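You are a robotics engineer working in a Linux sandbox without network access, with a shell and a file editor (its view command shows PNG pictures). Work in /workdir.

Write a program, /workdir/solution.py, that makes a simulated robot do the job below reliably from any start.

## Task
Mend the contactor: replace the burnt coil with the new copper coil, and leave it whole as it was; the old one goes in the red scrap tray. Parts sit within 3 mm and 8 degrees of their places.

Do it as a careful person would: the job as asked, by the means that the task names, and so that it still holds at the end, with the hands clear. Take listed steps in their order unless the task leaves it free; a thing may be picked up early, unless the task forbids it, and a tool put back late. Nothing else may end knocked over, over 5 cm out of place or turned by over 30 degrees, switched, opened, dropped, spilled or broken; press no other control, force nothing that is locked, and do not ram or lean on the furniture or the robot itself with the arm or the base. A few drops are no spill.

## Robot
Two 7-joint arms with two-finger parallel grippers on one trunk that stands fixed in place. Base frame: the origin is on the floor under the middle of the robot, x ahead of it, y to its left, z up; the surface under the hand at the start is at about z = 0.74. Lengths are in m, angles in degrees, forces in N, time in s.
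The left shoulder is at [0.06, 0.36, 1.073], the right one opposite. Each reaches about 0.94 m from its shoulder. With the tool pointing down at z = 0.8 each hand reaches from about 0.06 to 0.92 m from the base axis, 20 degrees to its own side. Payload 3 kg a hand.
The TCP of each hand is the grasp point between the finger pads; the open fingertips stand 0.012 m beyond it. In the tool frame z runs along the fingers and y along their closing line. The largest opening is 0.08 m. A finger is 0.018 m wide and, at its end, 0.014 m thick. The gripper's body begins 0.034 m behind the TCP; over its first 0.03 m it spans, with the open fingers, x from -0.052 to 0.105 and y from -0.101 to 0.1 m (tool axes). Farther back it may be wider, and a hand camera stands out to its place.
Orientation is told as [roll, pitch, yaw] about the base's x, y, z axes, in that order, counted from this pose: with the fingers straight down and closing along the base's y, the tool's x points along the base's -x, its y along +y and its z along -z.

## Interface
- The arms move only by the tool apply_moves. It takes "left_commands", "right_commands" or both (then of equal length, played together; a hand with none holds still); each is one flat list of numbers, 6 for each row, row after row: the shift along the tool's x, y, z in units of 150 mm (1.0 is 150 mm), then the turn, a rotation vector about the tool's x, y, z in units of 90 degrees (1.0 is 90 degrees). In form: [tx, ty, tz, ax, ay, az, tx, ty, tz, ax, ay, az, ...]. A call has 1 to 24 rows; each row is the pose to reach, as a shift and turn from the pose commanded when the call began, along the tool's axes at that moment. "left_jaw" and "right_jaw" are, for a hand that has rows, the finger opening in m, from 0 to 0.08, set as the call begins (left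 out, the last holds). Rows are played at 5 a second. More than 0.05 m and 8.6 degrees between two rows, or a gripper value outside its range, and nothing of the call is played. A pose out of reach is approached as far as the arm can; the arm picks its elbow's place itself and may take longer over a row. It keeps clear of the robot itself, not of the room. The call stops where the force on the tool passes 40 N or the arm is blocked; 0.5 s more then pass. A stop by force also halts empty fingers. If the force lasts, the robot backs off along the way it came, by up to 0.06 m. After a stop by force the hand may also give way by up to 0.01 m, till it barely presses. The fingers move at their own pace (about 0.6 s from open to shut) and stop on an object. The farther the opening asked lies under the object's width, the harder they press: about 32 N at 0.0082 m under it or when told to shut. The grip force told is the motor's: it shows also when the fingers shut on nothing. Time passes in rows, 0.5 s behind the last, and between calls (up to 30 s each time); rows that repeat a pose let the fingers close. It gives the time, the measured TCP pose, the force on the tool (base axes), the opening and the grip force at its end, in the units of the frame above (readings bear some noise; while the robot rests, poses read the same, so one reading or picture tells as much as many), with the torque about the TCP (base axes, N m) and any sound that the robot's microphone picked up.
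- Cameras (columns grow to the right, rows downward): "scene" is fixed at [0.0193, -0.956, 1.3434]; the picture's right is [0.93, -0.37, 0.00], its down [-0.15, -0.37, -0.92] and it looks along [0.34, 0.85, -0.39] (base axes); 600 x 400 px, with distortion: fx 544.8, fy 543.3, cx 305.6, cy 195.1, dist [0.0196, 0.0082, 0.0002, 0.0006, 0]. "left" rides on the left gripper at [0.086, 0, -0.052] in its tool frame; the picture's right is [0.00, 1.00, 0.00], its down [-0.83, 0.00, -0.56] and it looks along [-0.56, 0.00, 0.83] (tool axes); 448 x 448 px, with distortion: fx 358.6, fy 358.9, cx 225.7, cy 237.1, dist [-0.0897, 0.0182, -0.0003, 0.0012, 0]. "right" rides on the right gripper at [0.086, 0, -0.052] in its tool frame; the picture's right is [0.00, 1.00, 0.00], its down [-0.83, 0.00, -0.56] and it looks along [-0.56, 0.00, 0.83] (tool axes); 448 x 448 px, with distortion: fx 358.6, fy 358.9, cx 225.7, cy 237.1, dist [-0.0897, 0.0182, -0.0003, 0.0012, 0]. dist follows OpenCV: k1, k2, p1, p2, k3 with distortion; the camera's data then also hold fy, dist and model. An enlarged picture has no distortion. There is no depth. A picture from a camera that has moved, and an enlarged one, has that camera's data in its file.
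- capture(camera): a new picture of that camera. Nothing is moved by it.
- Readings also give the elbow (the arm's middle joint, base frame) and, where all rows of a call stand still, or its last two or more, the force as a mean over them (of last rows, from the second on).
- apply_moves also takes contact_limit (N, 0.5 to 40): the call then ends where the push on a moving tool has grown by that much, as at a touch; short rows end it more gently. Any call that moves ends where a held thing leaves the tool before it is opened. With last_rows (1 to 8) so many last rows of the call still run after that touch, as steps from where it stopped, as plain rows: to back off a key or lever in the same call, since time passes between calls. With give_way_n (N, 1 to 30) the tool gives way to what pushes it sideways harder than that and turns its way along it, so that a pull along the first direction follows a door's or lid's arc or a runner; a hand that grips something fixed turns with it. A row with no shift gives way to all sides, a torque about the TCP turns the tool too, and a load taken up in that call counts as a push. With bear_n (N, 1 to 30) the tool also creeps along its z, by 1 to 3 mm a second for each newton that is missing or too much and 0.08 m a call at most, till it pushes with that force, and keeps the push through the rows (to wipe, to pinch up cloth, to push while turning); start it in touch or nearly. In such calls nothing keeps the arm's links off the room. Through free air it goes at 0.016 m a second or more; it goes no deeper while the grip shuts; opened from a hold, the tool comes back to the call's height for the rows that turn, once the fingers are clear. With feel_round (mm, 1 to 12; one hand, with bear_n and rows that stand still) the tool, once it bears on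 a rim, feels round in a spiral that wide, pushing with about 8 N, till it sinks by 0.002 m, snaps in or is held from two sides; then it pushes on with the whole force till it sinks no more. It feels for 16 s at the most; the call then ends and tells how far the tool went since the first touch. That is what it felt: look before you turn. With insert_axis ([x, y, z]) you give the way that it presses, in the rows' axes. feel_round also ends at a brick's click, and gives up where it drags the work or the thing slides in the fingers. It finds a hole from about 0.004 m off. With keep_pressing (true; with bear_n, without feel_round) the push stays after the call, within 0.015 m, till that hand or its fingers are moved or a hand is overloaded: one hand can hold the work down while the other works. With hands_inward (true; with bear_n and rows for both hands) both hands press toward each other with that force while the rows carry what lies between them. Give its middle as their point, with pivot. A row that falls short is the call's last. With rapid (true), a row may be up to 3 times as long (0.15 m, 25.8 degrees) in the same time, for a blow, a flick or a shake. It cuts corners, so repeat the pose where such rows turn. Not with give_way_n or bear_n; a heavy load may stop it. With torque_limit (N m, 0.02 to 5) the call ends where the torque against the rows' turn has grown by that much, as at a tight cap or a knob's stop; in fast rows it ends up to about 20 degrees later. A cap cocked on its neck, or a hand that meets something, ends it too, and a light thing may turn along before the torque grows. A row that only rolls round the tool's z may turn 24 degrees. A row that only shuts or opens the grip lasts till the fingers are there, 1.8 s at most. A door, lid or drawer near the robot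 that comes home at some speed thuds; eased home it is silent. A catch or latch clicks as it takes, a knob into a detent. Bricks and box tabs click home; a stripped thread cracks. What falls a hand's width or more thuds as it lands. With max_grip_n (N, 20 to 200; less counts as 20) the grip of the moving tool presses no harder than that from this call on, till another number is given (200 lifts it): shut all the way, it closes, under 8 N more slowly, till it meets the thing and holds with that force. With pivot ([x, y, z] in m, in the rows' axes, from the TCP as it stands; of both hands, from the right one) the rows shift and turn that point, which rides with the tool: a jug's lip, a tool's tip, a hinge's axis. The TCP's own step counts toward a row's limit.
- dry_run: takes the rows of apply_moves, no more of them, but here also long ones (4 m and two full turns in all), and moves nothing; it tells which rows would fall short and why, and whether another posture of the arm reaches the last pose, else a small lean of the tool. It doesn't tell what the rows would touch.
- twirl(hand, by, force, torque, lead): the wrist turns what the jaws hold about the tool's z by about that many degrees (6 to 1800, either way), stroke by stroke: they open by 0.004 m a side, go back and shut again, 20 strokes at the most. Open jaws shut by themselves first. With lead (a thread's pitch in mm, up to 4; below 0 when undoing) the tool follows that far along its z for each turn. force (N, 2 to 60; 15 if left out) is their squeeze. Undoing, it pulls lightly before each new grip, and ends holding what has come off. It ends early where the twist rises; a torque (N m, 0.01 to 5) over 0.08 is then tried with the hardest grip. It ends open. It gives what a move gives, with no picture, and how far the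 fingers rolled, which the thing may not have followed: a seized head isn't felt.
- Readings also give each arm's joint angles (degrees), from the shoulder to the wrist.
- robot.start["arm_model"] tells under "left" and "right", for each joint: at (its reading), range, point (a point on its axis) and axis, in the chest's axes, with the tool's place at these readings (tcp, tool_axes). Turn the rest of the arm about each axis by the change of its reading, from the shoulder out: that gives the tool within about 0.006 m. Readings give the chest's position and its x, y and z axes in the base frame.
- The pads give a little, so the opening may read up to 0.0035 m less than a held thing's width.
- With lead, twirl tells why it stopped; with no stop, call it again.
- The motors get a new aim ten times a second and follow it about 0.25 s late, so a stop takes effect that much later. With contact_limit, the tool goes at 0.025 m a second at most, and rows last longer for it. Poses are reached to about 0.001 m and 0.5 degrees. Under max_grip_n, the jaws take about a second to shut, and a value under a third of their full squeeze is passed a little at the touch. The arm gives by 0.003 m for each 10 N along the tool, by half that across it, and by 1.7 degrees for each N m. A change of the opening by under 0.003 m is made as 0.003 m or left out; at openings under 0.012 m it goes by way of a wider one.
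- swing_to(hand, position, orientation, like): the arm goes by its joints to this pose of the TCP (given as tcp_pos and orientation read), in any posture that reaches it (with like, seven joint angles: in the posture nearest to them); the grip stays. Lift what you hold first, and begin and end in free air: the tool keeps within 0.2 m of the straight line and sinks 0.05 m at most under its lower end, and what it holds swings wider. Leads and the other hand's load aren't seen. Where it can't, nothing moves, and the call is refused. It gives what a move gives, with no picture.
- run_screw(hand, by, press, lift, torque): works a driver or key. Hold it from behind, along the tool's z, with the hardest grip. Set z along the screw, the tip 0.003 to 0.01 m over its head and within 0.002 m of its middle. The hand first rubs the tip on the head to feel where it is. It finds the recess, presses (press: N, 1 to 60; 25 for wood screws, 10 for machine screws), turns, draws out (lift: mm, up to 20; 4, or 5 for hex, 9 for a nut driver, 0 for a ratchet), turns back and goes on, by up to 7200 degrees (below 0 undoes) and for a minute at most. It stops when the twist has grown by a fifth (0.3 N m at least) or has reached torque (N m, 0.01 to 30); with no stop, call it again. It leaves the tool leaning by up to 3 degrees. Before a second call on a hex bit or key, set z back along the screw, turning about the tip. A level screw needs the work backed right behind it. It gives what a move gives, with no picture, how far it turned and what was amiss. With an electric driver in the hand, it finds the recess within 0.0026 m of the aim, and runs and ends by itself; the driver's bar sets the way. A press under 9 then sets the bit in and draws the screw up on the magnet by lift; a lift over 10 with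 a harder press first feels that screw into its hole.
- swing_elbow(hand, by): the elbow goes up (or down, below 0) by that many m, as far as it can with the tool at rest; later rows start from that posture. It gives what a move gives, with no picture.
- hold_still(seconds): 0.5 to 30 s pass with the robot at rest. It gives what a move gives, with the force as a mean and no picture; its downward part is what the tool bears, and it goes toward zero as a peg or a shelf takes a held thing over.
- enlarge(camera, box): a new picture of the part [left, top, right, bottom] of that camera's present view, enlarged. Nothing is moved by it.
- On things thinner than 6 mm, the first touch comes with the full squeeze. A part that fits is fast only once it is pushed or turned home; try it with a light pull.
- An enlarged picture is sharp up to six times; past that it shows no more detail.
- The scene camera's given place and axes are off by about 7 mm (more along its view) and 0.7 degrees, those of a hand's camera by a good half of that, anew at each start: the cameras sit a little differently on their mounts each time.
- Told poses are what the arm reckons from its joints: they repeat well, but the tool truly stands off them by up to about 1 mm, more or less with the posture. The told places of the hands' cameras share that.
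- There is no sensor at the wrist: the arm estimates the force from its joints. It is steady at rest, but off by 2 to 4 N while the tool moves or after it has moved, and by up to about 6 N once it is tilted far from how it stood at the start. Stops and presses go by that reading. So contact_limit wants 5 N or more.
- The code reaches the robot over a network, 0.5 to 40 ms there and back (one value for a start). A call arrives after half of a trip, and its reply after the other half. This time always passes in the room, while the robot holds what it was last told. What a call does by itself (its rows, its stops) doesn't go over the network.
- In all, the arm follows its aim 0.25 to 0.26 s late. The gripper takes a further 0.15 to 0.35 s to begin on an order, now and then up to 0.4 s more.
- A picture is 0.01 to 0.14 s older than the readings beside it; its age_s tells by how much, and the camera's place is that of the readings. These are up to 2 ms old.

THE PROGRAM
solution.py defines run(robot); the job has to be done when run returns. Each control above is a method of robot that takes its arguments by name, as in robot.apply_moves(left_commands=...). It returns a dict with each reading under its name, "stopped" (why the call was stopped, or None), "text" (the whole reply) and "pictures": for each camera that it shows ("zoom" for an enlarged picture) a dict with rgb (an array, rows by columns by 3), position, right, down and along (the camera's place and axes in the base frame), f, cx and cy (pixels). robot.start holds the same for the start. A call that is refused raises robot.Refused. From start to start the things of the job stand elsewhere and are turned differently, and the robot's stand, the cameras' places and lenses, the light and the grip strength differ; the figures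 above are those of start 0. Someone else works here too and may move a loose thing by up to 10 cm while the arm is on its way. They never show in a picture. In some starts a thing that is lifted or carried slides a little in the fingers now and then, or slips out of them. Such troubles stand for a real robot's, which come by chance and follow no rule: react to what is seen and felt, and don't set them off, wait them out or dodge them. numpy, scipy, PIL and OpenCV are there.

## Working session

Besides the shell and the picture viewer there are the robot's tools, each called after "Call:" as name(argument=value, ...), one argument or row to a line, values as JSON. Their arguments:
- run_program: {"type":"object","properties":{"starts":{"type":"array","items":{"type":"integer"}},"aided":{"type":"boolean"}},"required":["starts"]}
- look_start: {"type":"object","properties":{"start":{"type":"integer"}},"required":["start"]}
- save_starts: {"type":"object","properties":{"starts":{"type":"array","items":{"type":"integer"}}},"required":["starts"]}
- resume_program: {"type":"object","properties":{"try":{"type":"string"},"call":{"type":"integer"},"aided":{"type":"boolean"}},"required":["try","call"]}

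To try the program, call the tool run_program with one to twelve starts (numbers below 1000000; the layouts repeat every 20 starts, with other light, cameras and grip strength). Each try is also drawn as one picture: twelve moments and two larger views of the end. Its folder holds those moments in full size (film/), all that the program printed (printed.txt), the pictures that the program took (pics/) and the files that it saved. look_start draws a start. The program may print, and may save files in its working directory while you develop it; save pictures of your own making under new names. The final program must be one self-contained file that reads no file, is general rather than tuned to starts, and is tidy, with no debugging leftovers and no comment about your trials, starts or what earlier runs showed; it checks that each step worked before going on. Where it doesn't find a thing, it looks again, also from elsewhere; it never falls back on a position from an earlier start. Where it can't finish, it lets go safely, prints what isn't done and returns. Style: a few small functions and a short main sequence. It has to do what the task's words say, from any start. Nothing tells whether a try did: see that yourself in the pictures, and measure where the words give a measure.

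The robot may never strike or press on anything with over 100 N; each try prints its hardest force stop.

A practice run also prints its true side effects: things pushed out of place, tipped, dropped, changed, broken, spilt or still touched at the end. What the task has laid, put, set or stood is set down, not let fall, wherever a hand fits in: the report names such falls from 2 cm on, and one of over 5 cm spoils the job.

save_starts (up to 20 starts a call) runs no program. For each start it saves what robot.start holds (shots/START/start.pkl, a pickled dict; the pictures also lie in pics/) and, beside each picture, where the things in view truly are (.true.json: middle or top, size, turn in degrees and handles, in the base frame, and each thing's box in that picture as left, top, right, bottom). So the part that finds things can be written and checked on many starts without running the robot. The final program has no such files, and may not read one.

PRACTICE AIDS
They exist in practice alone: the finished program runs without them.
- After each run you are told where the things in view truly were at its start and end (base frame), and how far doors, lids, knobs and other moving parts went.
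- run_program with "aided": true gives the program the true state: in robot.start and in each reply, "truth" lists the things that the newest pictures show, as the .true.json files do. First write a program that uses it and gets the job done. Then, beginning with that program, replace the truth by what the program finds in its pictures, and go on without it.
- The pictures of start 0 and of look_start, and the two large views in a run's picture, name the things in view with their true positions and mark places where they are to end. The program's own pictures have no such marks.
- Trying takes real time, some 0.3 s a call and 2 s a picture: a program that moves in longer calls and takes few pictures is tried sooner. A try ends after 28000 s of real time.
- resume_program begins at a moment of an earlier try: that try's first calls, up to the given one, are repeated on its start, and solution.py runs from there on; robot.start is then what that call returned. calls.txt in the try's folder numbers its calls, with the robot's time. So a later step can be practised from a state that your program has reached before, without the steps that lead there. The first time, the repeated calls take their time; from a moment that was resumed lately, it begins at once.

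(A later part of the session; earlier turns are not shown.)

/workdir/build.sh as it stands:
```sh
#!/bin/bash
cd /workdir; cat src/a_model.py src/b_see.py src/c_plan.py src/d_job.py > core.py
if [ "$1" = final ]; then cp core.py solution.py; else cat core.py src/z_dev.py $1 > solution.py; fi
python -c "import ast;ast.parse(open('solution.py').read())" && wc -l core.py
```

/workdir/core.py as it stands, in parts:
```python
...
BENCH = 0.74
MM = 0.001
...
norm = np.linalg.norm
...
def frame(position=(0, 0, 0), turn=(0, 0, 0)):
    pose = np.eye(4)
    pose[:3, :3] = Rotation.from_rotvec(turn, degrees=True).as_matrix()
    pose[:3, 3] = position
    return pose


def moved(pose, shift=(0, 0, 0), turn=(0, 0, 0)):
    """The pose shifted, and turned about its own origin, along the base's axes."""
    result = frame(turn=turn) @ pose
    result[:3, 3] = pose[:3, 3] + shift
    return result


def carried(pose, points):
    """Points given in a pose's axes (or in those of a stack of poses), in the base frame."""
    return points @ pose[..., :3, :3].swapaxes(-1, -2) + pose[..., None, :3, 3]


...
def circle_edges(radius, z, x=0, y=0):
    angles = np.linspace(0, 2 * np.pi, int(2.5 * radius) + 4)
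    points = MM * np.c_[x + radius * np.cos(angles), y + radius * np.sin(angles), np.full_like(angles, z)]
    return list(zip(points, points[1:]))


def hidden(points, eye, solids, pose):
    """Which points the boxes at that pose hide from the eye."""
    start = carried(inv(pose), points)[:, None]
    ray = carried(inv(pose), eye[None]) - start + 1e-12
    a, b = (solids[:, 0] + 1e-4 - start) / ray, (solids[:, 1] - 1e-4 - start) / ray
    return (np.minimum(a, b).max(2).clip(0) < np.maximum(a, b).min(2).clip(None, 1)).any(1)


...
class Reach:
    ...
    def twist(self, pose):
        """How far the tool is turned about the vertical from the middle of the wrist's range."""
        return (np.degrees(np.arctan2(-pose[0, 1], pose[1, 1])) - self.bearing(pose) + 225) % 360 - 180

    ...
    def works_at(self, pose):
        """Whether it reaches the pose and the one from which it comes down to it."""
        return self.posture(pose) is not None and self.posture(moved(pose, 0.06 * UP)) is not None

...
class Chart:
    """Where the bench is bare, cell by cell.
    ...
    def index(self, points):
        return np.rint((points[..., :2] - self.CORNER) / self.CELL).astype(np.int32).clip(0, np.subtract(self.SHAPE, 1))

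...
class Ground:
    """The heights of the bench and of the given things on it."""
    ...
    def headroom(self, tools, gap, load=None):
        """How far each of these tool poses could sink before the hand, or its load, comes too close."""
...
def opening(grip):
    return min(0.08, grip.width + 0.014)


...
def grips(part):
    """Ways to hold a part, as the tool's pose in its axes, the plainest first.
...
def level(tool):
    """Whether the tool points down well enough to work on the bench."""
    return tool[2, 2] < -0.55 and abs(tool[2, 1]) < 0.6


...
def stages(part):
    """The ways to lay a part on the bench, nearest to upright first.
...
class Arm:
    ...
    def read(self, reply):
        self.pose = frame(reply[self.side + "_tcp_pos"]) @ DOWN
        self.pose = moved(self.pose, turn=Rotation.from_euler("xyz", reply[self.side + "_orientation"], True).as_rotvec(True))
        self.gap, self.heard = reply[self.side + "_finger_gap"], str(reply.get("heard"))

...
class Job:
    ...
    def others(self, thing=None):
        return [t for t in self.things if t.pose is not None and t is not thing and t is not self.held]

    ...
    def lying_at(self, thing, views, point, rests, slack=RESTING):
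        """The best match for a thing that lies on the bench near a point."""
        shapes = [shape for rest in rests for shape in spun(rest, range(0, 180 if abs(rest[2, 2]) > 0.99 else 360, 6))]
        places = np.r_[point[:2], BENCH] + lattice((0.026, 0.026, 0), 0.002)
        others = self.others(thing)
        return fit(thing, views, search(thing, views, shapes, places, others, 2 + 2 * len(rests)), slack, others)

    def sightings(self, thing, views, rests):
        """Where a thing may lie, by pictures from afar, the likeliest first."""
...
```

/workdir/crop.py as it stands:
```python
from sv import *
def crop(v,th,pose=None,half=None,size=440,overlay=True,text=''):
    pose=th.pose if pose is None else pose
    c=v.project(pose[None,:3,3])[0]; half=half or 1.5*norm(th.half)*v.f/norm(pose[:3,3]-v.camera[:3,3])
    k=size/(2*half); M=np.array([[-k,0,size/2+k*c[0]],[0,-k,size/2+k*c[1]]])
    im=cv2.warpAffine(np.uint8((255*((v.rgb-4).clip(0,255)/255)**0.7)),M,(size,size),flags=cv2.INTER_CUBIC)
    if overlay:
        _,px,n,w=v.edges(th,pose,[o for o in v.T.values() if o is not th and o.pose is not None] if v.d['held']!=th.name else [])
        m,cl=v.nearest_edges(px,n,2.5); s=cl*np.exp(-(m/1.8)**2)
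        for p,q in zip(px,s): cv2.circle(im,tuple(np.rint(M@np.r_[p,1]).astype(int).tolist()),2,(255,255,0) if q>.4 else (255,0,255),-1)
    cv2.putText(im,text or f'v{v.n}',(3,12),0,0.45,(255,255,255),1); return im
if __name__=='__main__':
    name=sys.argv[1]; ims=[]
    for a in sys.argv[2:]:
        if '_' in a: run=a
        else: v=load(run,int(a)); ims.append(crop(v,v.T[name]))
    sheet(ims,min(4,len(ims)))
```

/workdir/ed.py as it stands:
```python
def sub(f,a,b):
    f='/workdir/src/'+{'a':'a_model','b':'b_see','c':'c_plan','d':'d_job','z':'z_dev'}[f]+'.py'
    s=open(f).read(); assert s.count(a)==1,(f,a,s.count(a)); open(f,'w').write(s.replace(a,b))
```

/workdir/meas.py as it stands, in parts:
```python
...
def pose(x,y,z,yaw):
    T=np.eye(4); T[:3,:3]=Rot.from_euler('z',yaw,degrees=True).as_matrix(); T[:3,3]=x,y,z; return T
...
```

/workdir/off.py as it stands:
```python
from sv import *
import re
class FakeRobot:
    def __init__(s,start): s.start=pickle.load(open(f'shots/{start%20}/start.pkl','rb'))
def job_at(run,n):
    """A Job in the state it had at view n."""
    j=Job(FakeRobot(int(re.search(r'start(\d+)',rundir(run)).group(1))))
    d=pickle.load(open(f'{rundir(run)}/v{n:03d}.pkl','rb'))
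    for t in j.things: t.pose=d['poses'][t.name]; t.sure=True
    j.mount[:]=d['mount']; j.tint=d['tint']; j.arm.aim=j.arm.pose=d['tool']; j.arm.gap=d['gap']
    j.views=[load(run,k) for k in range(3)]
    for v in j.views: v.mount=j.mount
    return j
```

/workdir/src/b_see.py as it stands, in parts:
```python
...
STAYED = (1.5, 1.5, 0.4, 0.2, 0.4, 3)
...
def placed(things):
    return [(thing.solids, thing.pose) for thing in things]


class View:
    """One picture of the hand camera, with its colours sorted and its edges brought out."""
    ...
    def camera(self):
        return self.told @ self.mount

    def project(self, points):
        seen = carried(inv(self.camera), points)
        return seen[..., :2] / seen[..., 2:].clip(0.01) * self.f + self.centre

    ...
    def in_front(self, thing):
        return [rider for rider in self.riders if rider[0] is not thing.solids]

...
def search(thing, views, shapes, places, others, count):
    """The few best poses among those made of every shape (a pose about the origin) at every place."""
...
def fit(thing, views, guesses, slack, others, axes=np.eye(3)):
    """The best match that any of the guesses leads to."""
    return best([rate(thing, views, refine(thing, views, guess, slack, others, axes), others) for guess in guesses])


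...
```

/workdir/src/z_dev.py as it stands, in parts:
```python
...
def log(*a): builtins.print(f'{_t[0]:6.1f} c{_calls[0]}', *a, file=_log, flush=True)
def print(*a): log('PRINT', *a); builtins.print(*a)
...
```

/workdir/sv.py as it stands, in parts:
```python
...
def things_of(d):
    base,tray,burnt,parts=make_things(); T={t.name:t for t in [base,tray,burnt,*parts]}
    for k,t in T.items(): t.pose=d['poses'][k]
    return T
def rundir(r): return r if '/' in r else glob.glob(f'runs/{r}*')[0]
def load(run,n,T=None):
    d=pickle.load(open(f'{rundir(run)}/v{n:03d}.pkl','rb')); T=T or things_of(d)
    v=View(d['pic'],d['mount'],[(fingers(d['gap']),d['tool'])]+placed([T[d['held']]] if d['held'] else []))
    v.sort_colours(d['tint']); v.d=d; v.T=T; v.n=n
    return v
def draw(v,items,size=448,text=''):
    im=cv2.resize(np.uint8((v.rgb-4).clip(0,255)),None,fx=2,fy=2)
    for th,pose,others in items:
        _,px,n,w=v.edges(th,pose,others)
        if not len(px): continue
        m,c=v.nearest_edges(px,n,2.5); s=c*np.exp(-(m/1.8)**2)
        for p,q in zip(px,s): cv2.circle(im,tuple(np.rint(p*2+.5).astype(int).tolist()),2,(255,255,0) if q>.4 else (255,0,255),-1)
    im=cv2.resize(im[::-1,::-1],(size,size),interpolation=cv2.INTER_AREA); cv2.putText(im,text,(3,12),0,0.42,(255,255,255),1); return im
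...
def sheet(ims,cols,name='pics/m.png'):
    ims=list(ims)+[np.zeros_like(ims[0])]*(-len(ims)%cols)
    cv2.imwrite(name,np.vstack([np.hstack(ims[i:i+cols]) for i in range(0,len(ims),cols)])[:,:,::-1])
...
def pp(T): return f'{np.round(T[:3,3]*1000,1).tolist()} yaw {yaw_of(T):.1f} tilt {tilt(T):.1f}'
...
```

View /workdir/pics/m.png

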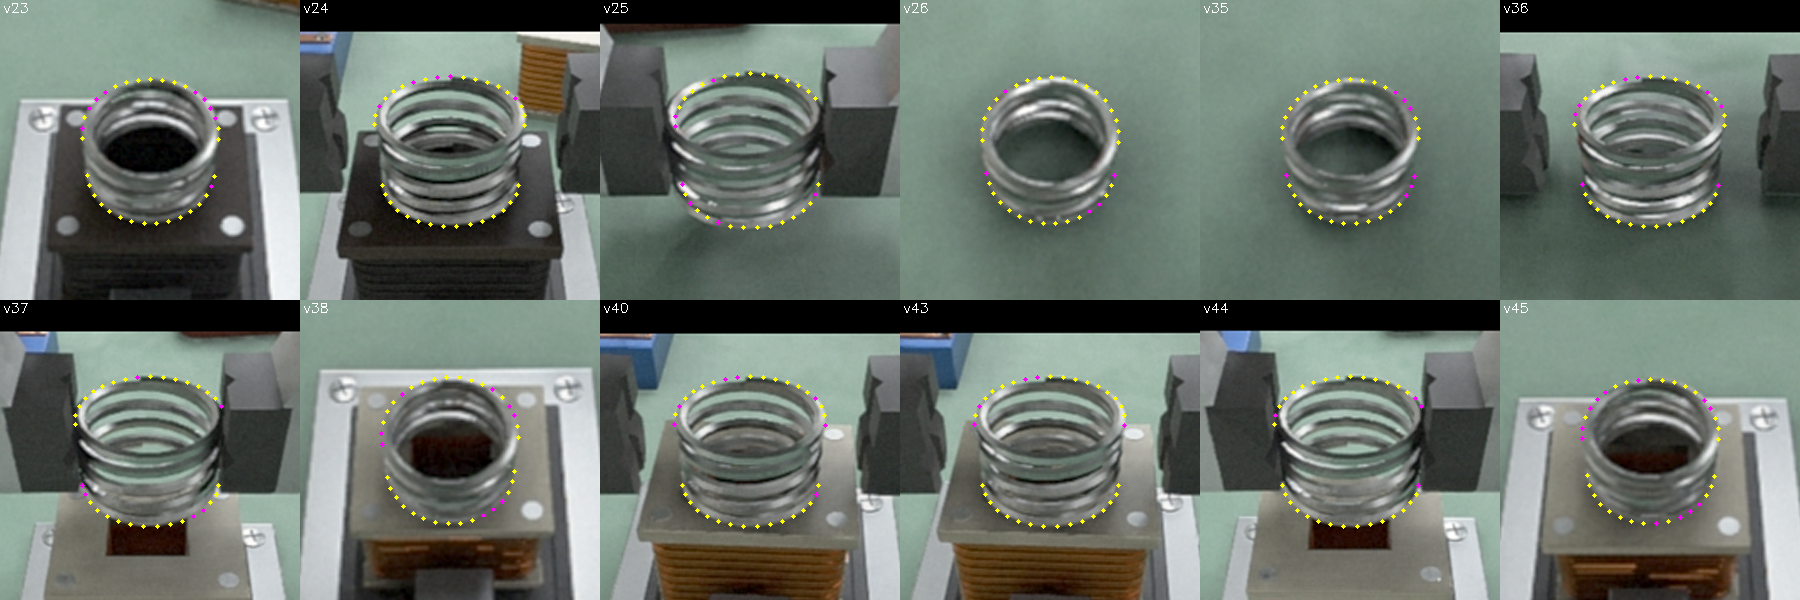

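```bash
cd /workdir && python - <<'E'
from ed import sub
sub('a','circle_edges(12, 13) + circle_edges(12, 1)','circle_edges(11.8, 12.9) + circle_edges(11.8, 1.1)')
sub('b','''    return shifted if shifted.support > stayed.support + 0.08 * abs(stayed.support) else stayed''','''    margin = 0.06 + 0.025 * norm((shifted.pose - thing.pose)[:3, 3]) / MM
    return shifted if shifted.support > stayed.support + margin * abs(stayed.support) else stayed''')
sub('z','''            if k != 'enlarge':
''','''            if k != 'enlarge':
                c = a.get('left_commands') or [0] * 6
                builtins.print(_calls[0], rep.get('time'), {q: v for q, v in a.items() if 'commands' not in q}, len(c) // 6, np.round(np.array(c[-6:]) * ([150] * 3 + [90] * 3), 1).tolist(), rep['left_tcp_pos'], rep['left_orientation'], rep['left_ft_force'], rep['left_finger_gap'], rep['left_grasp_force'], rep['left_joint angles'], rep['stopped'], file=_log2, flush=True)
''')
sub('z',"_CPU, _CALLS =","_log2 = open('moves.txt', 'w')\n_CPU, _CALLS =")
E
./build.sh
```

```text
1094 core.py
```

Call:
run_program(
  starts=[1,2,3,4,5,6],
  aided=true,
)

```text
start 1: the program ran to its end; ended at 276 s after 175 calls; force stops 0; side effects: none; picture: runs/017_start1/film.png
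truly, at the start (base frame, m): copper coil middle [0.419, 0.128, 0.754], turned -17.0 degrees; blue contact carrier middle [0.49, 0.08, 0.821], turned -90.0 degrees; contactor hood middle [0.49, 0.08, 0.792], turned -90.0 degrees; red scrap tray top [0.461, -0.132, 0.744], turned -71.0 degrees; leaflet middle [0.758, 0.085, 0.873], turned -71.0 degrees; red scrap tray middle [0.461, -0.132, 0.755], turned -71.0 degrees
truly, at the end (base frame, m): copper coil middle [0.49, 0.08, 0.773], turned -90.0 degrees; moving core middle [0.49, 0.08, 0.796], turned -90.0 degrees; blue contact carrier middle [0.49, 0.08, 0.821], turned -90.0 degrees; contactor hood middle [0.49, 0.08, 0.792], turned -90.0 degrees; burnt coil middle [0.461, -0.132, 0.758], turned -90.0 degrees; red scrap tray top [0.461, -0.132, 0.744], turned -71.0 degrees; leaflet middle [0.758, 0.085, 0.873], turned -71.0 degrees; red scrap tray middle [0.461, -0.132, 0.755], turned -71.0 degrees
Trying again: the arm fell short.
The contactor is mended and the burnt coil is in the scrap tray.

start 2: the program ran to its end; ended at 280 s after 174 calls; force stops 0; side effects: none; picture: runs/017_start2/film.png
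truly, at the start (base frame, m): copper coil middle [0.521, 0.175, 0.754], turned -84.0 degrees; blue contact carrier middle [0.49, 0.08, 0.821], turned -90.0 degrees; contactor hood middle [0.49, 0.08, 0.792], turned -90.0 degrees; red scrap tray top [0.551, -0.21, 0.744], turned -78.0 degrees; red scrap tray middle [0.551, -0.21, 0.755], turned -78.0 degrees; leaflet middle [0.792, -0.001, 0.873], turned -76.0 degrees
truly, at the end (base frame, m): copper coil middle [0.49, 0.081, 0.773], turned -90.0 degrees; moving core middle [0.491, 0.08, 0.796], turned -90.0 degrees; blue contact carrier middle [0.491, 0.08, 0.821], turned -90.0 degrees; contactor hood middle [0.49, 0.08, 0.792], turned -90.0 degrees; burnt coil middle [0.55, -0.211, 0.758], turned -90.0 degrees; red scrap tray top [0.551, -0.21, 0.744], turned -78.0 degrees; leaflet middle [0.792, -0.001, 0.873], turned -76.0 degrees; red scrap tray middle [0.551, -0.21, 0.755], turned -78.0 degrees
Trying again: the arm fell short.
The contactor is mended and the burnt coil is in the scrap tray.

start 3: the program ran to its end; ended at 274 s after 175 calls; force stops 0; side effects: none; picture: runs/017_start3/film.png
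truly, at the start (base frame, m): copper coil middle [0.58, 0.188, 0.754], turned -12.0 degrees; blue contact carrier middle [0.49, 0.13, 0.821], turned -90.0 degrees; contactor hood middle [0.49, 0.13, 0.792], turned -90.0 degrees; red scrap tray top [0.457, -0.115, 0.744], turned -64.0 degrees; red scrap tray middle [0.457, -0.115, 0.755], turned -64.0 degrees; leaflet middle [0.732, 0.205, 0.873], turned -85.0 degrees
truly, at the end (base frame, m): copper coil middle [0.491, 0.13, 0.773], turned -90.0 degrees; moving core middle [0.49, 0.131, 0.796], turned -90.0 degrees; blue contact carrier middle [0.49, 0.13, 0.821], turned -90.0 degrees; contactor hood middle [0.49, 0.13, 0.792], turned -90.0 degrees; burnt coil middle [0.458, -0.114, 0.758], turned -90.0 degrees; red scrap tray top [0.457, -0.116, 0.744], turned -64.0 degrees; leaflet middle [0.732, 0.205, 0.873], turned -85.0 degrees; red scrap tray middle [0.457, -0.116, 0.755], turned -64.0 degrees
Trying again: the arm fell short.
The contactor is mended and the burnt coil is in the scrap tray.

start 4: the program ran to its end; ended at 188 s after 116 calls; force stops 0; side effects: none; picture: runs/017_start4/film.png
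truly, at the start (base frame, m): copper coil middle [0.392, 0.095, 0.754], turned -67.0 degrees; blue contact carrier middle [0.49, 0.13, 0.821], turned -90.0 degrees; contactor hood middle [0.49, 0.13, 0.792], turned -90.0 degrees; red scrap tray top [0.486, -0.134, 0.744], turned -106.0 degrees; red scrap tray middle [0.486, -0.134, 0.755], turned -106.0 degrees; leaflet middle [0.758, 0.049, 0.873], turned -88.0 degrees
truly, at the end (base frame, m): copper coil middle [0.49, 0.13, 0.773], turned -90.0 degrees; return spring middle [0.549, 0.195, 0.747], turned -90.0 degrees; moving core middle [0.565, 0.01, 0.757], turned -90.0 degrees; blue contact carrier middle [0.385, -0.005, 0.754], turned -90.0 degrees; contactor hood middle [0.565, 0.326, 0.78], turned -90.0 degrees; burnt coil middle [0.488, -0.135, 0.758], turned -90.0 degrees; red scrap tray top [0.486, -0.134, 0.744], turned -106.0 degrees; leaflet middle [0.758, 0.049, 0.873], turned -88.0 degrees; red scrap tray middle [0.486, -0.134, 0.755], turned -106.0 degrees
Trying again: the spring is not in the fingers.
Not finished: there is no way to take the spring to the seat.

start 5: the program ran to its end; ended at 275 s after 175 calls; force stops 0; side effects: none; picture: runs/017_start5/film.png
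truly, at the start (base frame, m): copper coil middle [0.481, 0.052, 0.754], turned -30.0 degrees; blue contact carrier middle [0.573, 0.12, 0.821], turned -45.0 degrees; contactor hood middle [0.573, 0.12, 0.792], turned -45.0 degrees; red scrap tray top [0.656, -0.113, 0.744], turned -32.0 degrees; red scrap tray middle [0.656, -0.113, 0.755], turned -32.0 degrees; leaflet middle [0.856, 0.273, 0.873], turned -27.0 degrees
truly, at the end (base frame, m): copper coil middle [0.573, 0.121, 0.773], turned -45.0 degrees; moving core middle [0.572, 0.121, 0.796], turned -45.0 degrees; blue contact carrier middle [0.572, 0.121, 0.821], turned -45.0 degrees; contactor hood middle [0.573, 0.12, 0.792], turned -45.0 degrees; burnt coil middle [0.658, -0.112, 0.758], turned -45.0 degrees; red scrap tray top [0.656, -0.113, 0.744], turned -32.0 degrees; red scrap tray middle [0.656, -0.113, 0.755], turned -32.0 degrees; leaflet middle [0.856, 0.273, 0.873], turned -27.0 degrees
Trying again: the arm fell short.
The contactor is mended and the burnt coil is in the scrap tray.

start 6: the program ran to its end; ended at 264 s after 174 calls; force stops 0; side effects: none; picture: runs/017_start6/film.png
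truly, at the start (base frame, m): copper coil middle [0.548, -0.139, 0.754], turned -49.0 degrees; blue contact carrier middle [0.49, 0.03, 0.821], turned -90.0 degrees; contactor hood middle [0.49, 0.03, 0.792], turned -90.0 degrees; red scrap tray top [0.423, -0.151, 0.744], turned -87.0 degrees; red scrap tray middle [0.423, -0.151, 0.755], turned -87.0 degrees; leaflet middle [0.785, -0.038, 0.873], turned -93.0 degrees
truly, at the end (base frame, m): copper coil middle [0.49, 0.031, 0.773], turned -90.0 degrees; moving core middle [0.49, 0.031, 0.796], turned -90.0 degrees; blue contact carrier middle [0.49, 0.03, 0.821], turned -90.0 degrees; contactor hood middle [0.49, 0.03, 0.792], turned -90.0 degrees; burnt coil middle [0.425, -0.151, 0.758], turned -90.0 degrees; red scrap tray top [0.423, -0.151, 0.744], turned -87.0 degrees; red scrap tray middle [0.423, -0.151, 0.755], turned -87.0 degrees; leaflet middle [0.785, -0.038, 0.873], turned -93.0 degrees
Trying again: the arm fell short.
The contactor is mended and the burnt coil is in the scrap tray.
```

```bash
cd /workdir; tail -8 runs/017_start1/moves.txt | cut -c1-330; tail -12 runs/017_start4/log.txt | cut -c1-220; tail -5 runs/017_start4/moves.txt | cut -c1-300; grep -h -E "lower short|txt" runs/017_*/log.txt | grep -v -E "short -?0\.|pop|snap" | cut -c1-200
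```

```text
168 261.9 {} 1 [-0.2, -0.6, 0.0, 0.0, 0.0, -0.0] [0.4904, 0.0809, 0.9107] [0.0, -0.2, -89.9] [0.7, 0.1, -1.3] 0.0537 35.2 [5.5, 9.3, 27.1, 134.6, -6.8, 37.2, -52.2] None
169 266.7 {'contact_limit': 6} 20 [-0.0, 0.1, 97.3, 0.0, 0.0, -0.0] [0.4905, 0.0806, 0.8163] [0.0, -0.2, -89.9] [1.3, -0.4, 0.9] 0.0537 35.1 [10.1, 22.7, 20.8, 133.9, -18.1, 25.7, -44.1] stopped in row 20 (left hand): the force on the tool changed by as much as was asked; the commanded pose now lies on the row's line, as far alo
170 268.4 {'bear_n': 15} 6 [0.0, 0.0, 0.0, 0.0, 0.0, 0.0] [0.4908, 0.0803, 0.8161] [0.1, -0.2, -89.9] [-0.6, 1.3, 14.5] 0.0537 35.3 [10.1, 22.8, 20.8, 133.8, -18.2, 25.7, -44.0] None
171 270.1 {'bear_n': 24} 6 [-0.0, 0.0, 0.0, 0.0, 0.0, 0.0] [0.4905, 0.0804, 0.8154] [0.0, -0.1, -89.9] [-5.7, 4.6, 23.8] 0.0537 35.2 [10.1, 23.0, 20.7, 133.8, -18.3, 25.7, -44.0] None
172 272.4 {'left_jaw': 0.06740000000000002} 4 [0.0, 0.0, 0.0, 0.0, 0.0, 0.0] [0.4905, 0.0804, 0.8154] [0.0, -0.2, -89.9] [1.2, -0.6, 0.7] 0.0678 0.0 [10.1, 22.9, 20.7, 133.9, -18.3, 25.6, -44.0] None
173 273.9 {} 5 [-0.2, 0.0, -60.0, 0.0, 0.0, 0.0] [0.4898, 0.0807, 0.8662] [0.0, -0.2, -89.9] [1.7, -0.3, 0.6] 0.0678 0.0 [7.0, 15.4, 25.0, 134.9, -12.2, 31.5, -48.3] None
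174 274.8 {'left_jaw': 0.0678} 2 [0.0, -0.0, 0.0, 0.0, 0.0, 0.0] [0.4898, 0.0807, 0.866] [0.0, -0.2, -89.9] [1.7, -0.2, 0.6] 0.0678 0.0 [7.0, 15.5, 25.0, 134.9, -12.2, 31.5, -48.3] None
175 276.1 {} 4 [-0.5, -0.0, -133.9, 0.0, 0.0, 0.0] [0.4897, 0.0801, 1.0001] [0.0, -0.2, -89.9] [1.7, -0.5, -0.8] 0.0678 0.0 [4.5, -1.1, 28.5, 131.0, 0.9, 49.9, -57.5] None
 160.1 c95   follow v30 burnt coil HELD 1 63 0.73 d [0.2 0.4 0.2] [486.4, -133.9, 770.1] yaw 89.8 tilt 0.1 | err [-0.6, 0.1, 0.1] true yaw -90.0 tilt 0
 160.1 c95   follow v30 scrap tray  1 41 0.74 d [ 1.1 -0.6  0.1] [487.9, -134.7, 754.2] yaw 74.1 tilt 0.1 | err [1.9, -0.7, -0.8] true yaw -106.0 tilt 0
 162.4 c97   lower short -0.1 xy [-0.   0.2] [487.8, -134.5, 757.7] yaw 90.3 tilt 0.2 | err [-0.2, 0.5, -0.3] true yaw -90.0 tilt 0
 165.7 c100   follow v31 burnt coil  1 84 0.82 d [ 0.   0.1 -0. ] [487.9, -134.5, 757.7] yaw 90.1 tilt 0.1 | err [-0.1, 0.5, -0.3] true yaw -90.0 tilt 0
 165.7 c100 PLAN new coil seat -> seat cost 0.0 [489.9, 130.1, 773.0] yaw 90.0 tilt 0.0 cpu 20
 170.1 c103   follow v32 new coil  1 79 0.79 d [ 0.1 -0.1 -0. ] [391.9, 95.1, 754.1] yaw 112.9 tilt 0.0 | err [-0.1, 0.1, 0.1] true yaw -67.0 tilt 0
 173.4 c106   follow v33 new coil  1 81 0.86 d [-0.  -0.3  0.2] [391.9, 94.8, 754.2] yaw 113.1 tilt 0.0 | err [-0.1, -0.2, 0.2] true yaw -67.0 tilt 0
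 179.9 c110   follow v34 new coil HELD 1 82 0.86 d [0.  0.7 0.1] [489.6, 130.7, 800.3] yaw 90.2 tilt 0.2 | err [-0.4, -0.3, 0.3] true yaw -90.0 tilt 0
 182.8 c112   lower short 0.1 xy [ 0.2 -0.4] [490.1, 129.6, 773.1] yaw 90.2 tilt 0.2 | err [0.1, -0.4, 0.1] true yaw -90.0 tilt 0
 186.2 c115   follow v35 new coil  1 54 0.79 d [ 0.2 -0.4  0.1] [490.3, 129.3, 773.1] yaw 90.3 tilt 0.0 | err [0.3, -0.7, 0.1] true yaw -90.0 tilt 0
 186.2 c115 PRINT Not finished: there is no way to take the spring to the seat.
 187.6 c116 END cpu 21 {'copper coil': ([0.49, 0.13, 0.773], -90.0, 0), 'blue contact carrier': ([0.385, -0.005, 0.754], -90.0, 0), 'contactor hood': ([0.565, 0.326, 0.78], -90.0, 0), 'red scrap tray': ([0.486, -0.134, 0
111 180.7 {} 1 [-0.7, 0.0, -0.0, 0.0, -0.1, -0.0] [0.4901, 0.1298, 0.8082] [-0.1, 0.1, -89.7] [0.0, -1.7, -0.8] 0.0398 36.4 [9.1, 20.6, 16.8, 138.7, -15.8, 22.4, -50.2] None
112 182.8 {'contact_limit': 6} 6 [0.1, 0.0, 29.2, -0.0, -0.0, 0.0] [0.4901, 0.1295, 0.7805] [-0.1, 0.1, -89.7] [0.4, -0.1, -0.8] 0.0398 37.1 [11.1, 25.1, 14.2, 137.5, -18.7, 19.1, -48.0] stopped in row 6 (left hand): the force on the tool changed by as much as was asked; the commanded pose now lies 
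113 184.4 {'left_jaw': 0.0538} 4 [0.0, -0.0, 0.0, 0.0, 0.0, 0.0] [0.4901, 0.1295, 0.7805] [-0.1, 0.1, -89.7] [0.2, -1.0, -0.9] 0.0538 0.1 [11.1, 25.1, 14.2, 137.5, -18.7, 19.2, -48.0] None
114 186.2 {} 6 [0.1, -0.1, -60.0, 0.0, 0.0, 0.0] [0.4898, 0.1301, 0.8404] [0.0, 0.0, -90.2] [-0.1, -1.2, 0.3] 0.0538 0.0 [6.7, 15.6, 19.9, 139.7, -12.1, 26.1, -53.4] None
116 187.6 {} 4 [0.2, -0.2, -159.5, 0.0, 0.0, 0.0] [0.4894, 0.1302, 0.9999] [0.1, -0.1, -90.2] [1.0, -0.7, 0.2] 0.0538 0.1 [4.2, -5.6, 23.8, 135.9, 3.0, 49.2, -64.3] None
 266.7 c169   lower short 1.1 xy [0.3 0.2] [491.2, 80.4, 793.1] yaw 90.1 tilt 0.2 | err [1.2, 0.4, 0.1] true yaw -90.0 tilt 0
 177.1 c110   lower short 12.3 xy [-0.2  0.3] [490.0, 80.5, 785.3] yaw 89.9 tilt 0.3 | err [-1.0, -0.5, 0.3] true yaw -90.0 tilt 0
 187.6 c111      txt ['the left tool went since the first touch: [-0.0012, 0.0, 0.0]', 'stopped in row 3 (left hand): it sank and bears again, or is held from two sides; the commanded pose is now the 
 270.3 c168   lower short 1.6 xy [-0.  -0.3] [490.1, 79.9, 793.6] yaw 90.1 tilt 0.2 | err [0.1, -0.1, 0.6] true yaw -90.0 tilt 0
 264.0 c169   lower short 1.0 xy [ 0.1 -0.2] [490.5, 129.6, 793.0] yaw 90.1 tilt 0.1 | err [0.5, -0.4, -0.0] true yaw -90.0 tilt 0
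 127.1 c77      txt ['stopped in row 10 (left hand): the held thing left the tool; the commanded pose is now the measured one'] [0.5731, 0.2132, 0.839] 0.0117
 265.4 c169   lower short 1.6 xy [ 0.2 -0.8] [572.5, 120.1, 793.6] yaw 134.6 tilt 0.2 | err [-0.5, 0.1, 0.6] true yaw -45.0 tilt 0
 254.7 c168   lower short 1.7 xy [0.3 0. ] [490.3, 29.6, 793.7] yaw 90.0 tilt 0.3 | err [0.3, -0.4, 0.7] true yaw -90.0 tilt 0
```

```bash
cd /workdir && grep -n -A12 "held thing left" runs/017_start4/log.txt | cut -c1-200; cat >> off.py <<'E'
def charted(run,n):
    j=job_at(run,n); d=pickle.load(open(f'{rundir(run)}/v011.pkl','rb')); T=things_of(d)
    j.chart=Chart(j.views,[t for t in T.values() if t.pose is not None],j.base.pose[:2,3]); return j
def show_ground(j,extra=()):
    g=Ground(j.chart,j.others()); im=cv2.applyColorMap(np.uint8(((g.heights-BENCH)/0.15).clip(0,1)*255),cv2.COLORMAP_JET)
    for p in extra:
        for i,k in j.chart.index(p): im[i,k]=255
    cv2.imwrite('pics/m.png',cv2.resize(im[::-1,::-1],None,fx=2,fy=2,interpolation=0))
E
python - <<'E'
from off import *
j=charted('017_start4',35); s=j.parts[1]; print(pp(s.pose)); g=Ground(j.chart,j.others(s))
for k,gr in enumerate(grips(s)[:14]):
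    t=s.pose@gr.tool; print(k,gr.cost,level(t),round(g.headroom(t,opening(gr))*1000,1),j.reach.works_at(t),round(j.reach.twist(t)))
print(stages(s)[0][1:], len(stages(s)[1][1]), stages(s)[1][2])
E
```

```text
30: 127.1 c77      txt ['stopped in row 10 (left hand): the held thing left the tool; the commanded pose is now the measured one'] [0.5731, 0.2132, 0.839] 0.0117
31- 127.1 c77 PRINT Trying again: the spring is not in the fingers.
32- 128.2 c78 FIND spring
33- 140.0 c86   inspect v27 [0.55  0.199 0.747] 1 19 0.59 [548.9, 196.9, 742.8] yaw 56.9 tilt 139.0 | err [-0.1, 1.9, -4.2] true yaw -90.0 tilt 0
34- 140.0 c86   found spring [548.9, 196.9, 742.8] yaw 56.9 tilt 139.0 | err [-0.1, 1.9, -4.2] true yaw -90.0 tilt 0
35- 140.0 c86 PLAN burnt coil tray -> tray cost 0.0 [486.7, -134.2, 757.6] yaw 90.0 tilt 0.1 cpu 19
36- 148.2 c88   follow v28 burnt coil  1 38 0.7 d [-0.2  0.4 -0.1] [489.7, 130.4, 772.9] yaw 90.2 tilt 0.0 | err [-0.3, 0.4, -0.1] true yaw -90.0 tilt 0
37- 151.6 c91   follow v29 burnt coil  1 56 0.79 d [-0.2 -0.5 -0. ] [489.6, 130.0, 772.9] yaw 90.1 tilt 0.0 | err [-0.4, -0.0, -0.1] true yaw -90.0 tilt 0
38- 160.1 c95   follow v30 burnt coil HELD 1 63 0.73 d [0.2 0.4 0.2] [486.4, -133.9, 770.1] yaw 89.8 tilt 0.1 | err [-0.6, 0.1, 0.1] true yaw -90.0 tilt 0
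39- 160.1 c95   follow v30 scrap tray  1 41 0.74 d [ 1.1 -0.6  0.1] [487.9, -134.7, 754.2] yaw 74.1 tilt 0.1 | err [1.9, -0.7, -0.8] true yaw -106.0 tilt 0
40- 162.4 c97   lower short -0.1 xy [-0.   0.2] [487.8, -134.5, 757.7] yaw 90.3 tilt 0.2 | err [-0.2, 0.5, -0.3] true yaw -90.0 tilt 0
41- 165.7 c100   follow v31 burnt coil  1 84 0.82 d [ 0.   0.1 -0. ] [487.9, -134.5, 757.7] yaw 90.1 tilt 0.1 | err [-0.1, 0.5, -0.3] true yaw -90.0 tilt 0
42- 165.7 c100 PLAN new coil seat -> seat cost 0.0 [489.9, 130.1, 773.0] yaw 90.0 tilt 0.0 cpu 20
[548.9, 196.9, 742.8] yaw 56.9 tilt 139.0
0 0.0 False -319.5 False -56
1 0.0 False -319.5 False 124
2 2.0 False -312.3 False -56
3 2.0 False -326.8 False -56
4 2.0 False -312.3 False 124
5 2.0 False -326.8 False 124
6 2.5 False -295.9 False -56
7 2.5 False -331.8 False -56
8 2.5 False -331.8 False 124
9 2.5 False -295.9 False 124
10 4.0 False -310.0 False -56
11 4.0 False -310.0 False 124
12 4.5 False -293.7 False -56
13 4.5 False -303.1 False -56
([0, 1, 3, 5, 13, 15, 17, 19, 29, 31, 33, 35, 40, 41, 47, 49, 51, 53, 59, 61, 71, 73, 75, 77, 85, 87, 89, 91, 101, 103, 105, 107, 117, 119, 121, 123, 133, 135, 137, 139, 149, 151, 153, 155, 167, 171, 181, 183, 185, 187, 199, 203, 213, 215, 217, 219, 245, 247, 249, 251, 263, 267, 279, 283, 295, 299, 311, 315, 375, 379, 407, 411], [0, 1]) 146 [411]
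```

```bash
cd /workdir && python - <<'E'
from off import *
from crop import crop
j=charted('017_start4',27); s=j.parts[1]; vs=[load('017_start4',n) for n in (25,26,27)]
print(vs[0].d['truth']['return spring'],vs[2].d['truth']['return spring'])
m=j.lying_at(s,vs[1:],np.array([0.55,0.199,0.747]),s.rests); print(m[:3],pp(m.pose))
for v in vs: v.T['spring']=s
m0=j.sightings(s,vs[:1],s.rests); print([(m[:3],pp(m.pose)) for m in m0])
sheet([draw(vs[0],[])]+[crop(v,s,m.pose,size=448) for v in vs],4)
E
```

```text
{'name': 'return spring', 'centre': [0.549, 0.195, 0.747], 'size': [0.026, 0.026, 0.014], 'yaw': -90.0, 'tilt': 0, 'foot_top_z': [0.74, 0.754]} {'name': 'return spring', 'centre': [0.549, 0.195, 0.747], 'size': [0.026, 0.026, 0.014], 'yaw': -90.0, 'tilt': 0, 'foot_top_z': [0.74, 0.754]}
(True, 15.650527216658833, 0.5507780925819712) [548.8, 198.4, 747.0] yaw 42.0 tilt 0.0
[((True, 9.119798074011708, 0.5979306787744274), '[550.0, 199.1, 747.2] yaw 102.0 tilt 0.0'), ((True, 6.563917334200715, 0.6142645649481995), '[662.4, 225.2, 752.1] yaw 88.9 tilt 90.0')]
```

View /workdir/pics/m.png

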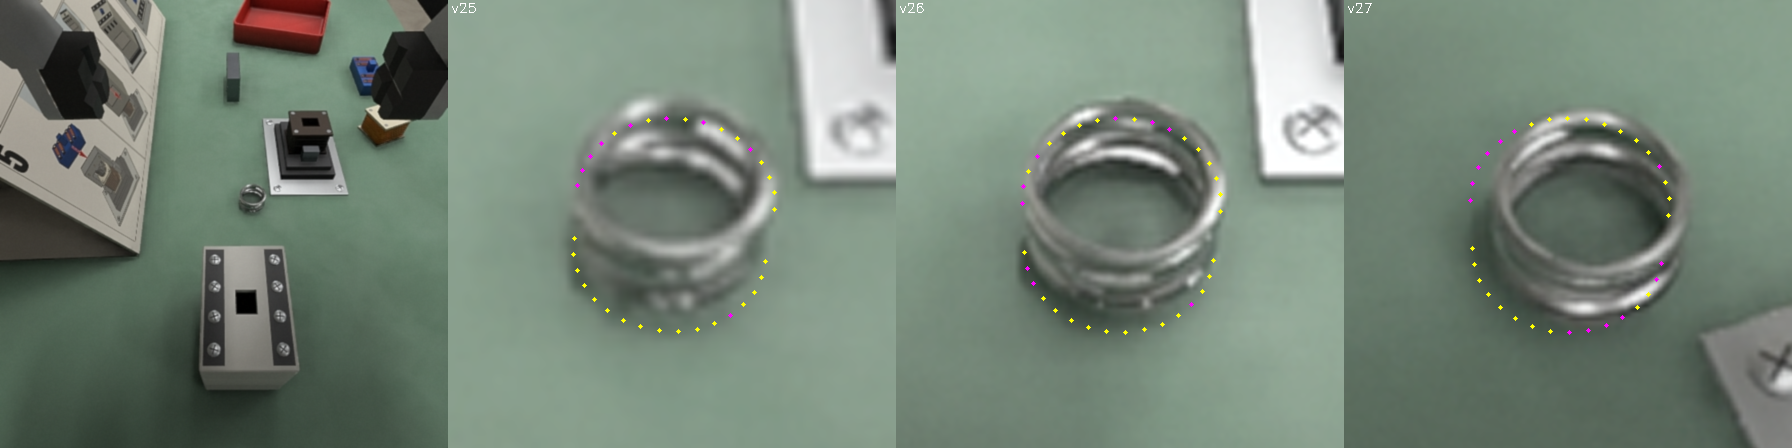

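```bash
cd /workdir && cat > t_spr3.py <<'E'
import sv
from crop import *
import re
def edges(self, thing, pose, others=()):
    points, tangents = carried(pose, thing.points), thing.tangents @ pose[:3, :3].T
    eye = self.camera[:3, 3]; extra=1
    if thing.wire:
        aside = np.cross(tangents, points - eye)
        aside *= thing.wire / norm(aside, axis=1)[:, None]
        near = np.tile(thing.points[:,2]*((eye-pose[:3,3])@pose[:3,2])>0,2)
        points, tangents = np.vstack([points + aside, points - aside]), np.vstack([tangents] * 2)
        hull=np.zeros(len(points),bool); hull[cv2.convexHull(np.float32(self.project(points)), returnPoints=False).ravel()]=True
        extra={'all':np.ones(len(points)),'hull':hull*1.,'hull+near':(hull|near)*1.,'2hull+near':np.where(hull,1,near*.5),'2hull+all':np.where(hull,1,.5),'3hull+all':np.where(hull,1,.33)}[MODE]
    pixels = self.project(points)
    along = (self.project(points + tangents * 1e-4) - pixels) @ [1, 1j] + 1e-12
    weights = extra*norm(np.cross(tangents, points - eye), axis=1) / norm(points - eye, axis=1)
    shown = (weights > 0.2) & ((pixels > 3) & (pixels < self.size - 4)).all(1)
    for solids, place in [(thing.solids, pose)] * (not thing.wire) + self.in_front(thing) + placed(others):
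        shown &= ~hidden(points, eye, solids, place)
    coarseness = (0.4 * MM * self.f / norm(points - eye, axis=1)).clip(1)
    return points[shown], pixels[shown], (1j * along / abs(along) * coarseness)[shown], weights[shown]
View.edges=edges
data=[]
for r in sorted(glob.glob('runs/01[67]_*')):
    L=open(r+'/log.txt').read(); off=np.array(eval(re.search(r'mount.*err (\[.*?\])',L).group(1)))*MM
    ns=[int(n) for n in re.findall(r'follow v(\d+) spring',L)]+([25,26,27] if '017_start4' in r else [])
    for n in ns:
        v=load(r,n); t=v.d['truth']['return spring']
        if t['tilt']<2: data.append((r,n,v,frame(np.array(t['centre'])+off)))
print(len(data))
for MODE in ('all','hull','hull+near','2hull+near','2hull+all','3hull+all'):
    out=[]
    for r,n,v,p in data:
        s=v.T['spring']; held=v.d['held']=='spring'; others=[] if held else [t for t in v.T.values() if t is not s]
        good=fit(s,[v],[p],STAYED,others); ax=v.d['tool'][:3,0]
        dec=[fit(s,[v],[moved(p,ax*k*MM)],STAYED,others) for k in (-7,-5.5,-4,-2.5,2.5,4,5.5,7)]
        dec=max([m.support for m in dec if norm((m.pose-p)[:2,3])>0.0018],default=0)
        out.append((good.share,dec/good.support,norm((good.pose-p)[:2,3])/MM))
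    o=np.array(out); print(MODE,'share',np.percentile(o[:,0],[0,10,50]).round(2),'decoy',np.percentile(o[:,1],[50,90,97,100]).round(2),'err',np.percentile(o[:,2],[50,90,100]).round(2),[data[k][:2] for k in np.argsort(-o[:,1])[:3]])
E
python t_spr3.py
```

```text
60
all share [0.5  0.56 0.62] decoy [0.68 0.84 0.96 1.05] err [0.54 0.95 1.47] [('runs/017_start4', 25), ('runs/016_start0', 38), ('runs/016_start0', 40)]
hull share [0.55 0.65 0.75] decoy [0.5  0.8  1.04 1.19] err [0.48 0.97 2.07] [('runs/017_start4', 26), ('runs/017_start1', 37), ('runs/017_start4', 25)]
hull+near share [0.52 0.65 0.71] decoy [0.68 0.82 0.93 1.29] err [0.55 0.92 1.19] [('runs/016_start0', 38), ('runs/017_start4', 25), ('runs/017_start6', 35)]
2hull+near share [0.56 0.63 0.71] decoy [0.6  0.73 0.92 1.01] err [0.49 0.86 2.03] [('runs/016_start0', 38), ('runs/017_start4', 25), ('runs/017_start4', 27)]
2hull+all share [0.51 0.58 0.64] decoy [0.62 0.82 0.88 1.03] err [0.52 0.89 1.4 ] [('runs/017_start4', 25), ('runs/016_start0', 38), ('runs/017_start3', 26)]
3hull+all share [0.53 0.58 0.66] decoy [0.57 0.8  0.91 0.98] err [0.51 0.84 2.12] [('runs/017_start4', 25), ('runs/017_start1', 37), ('runs/017_start4', 26)]
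```

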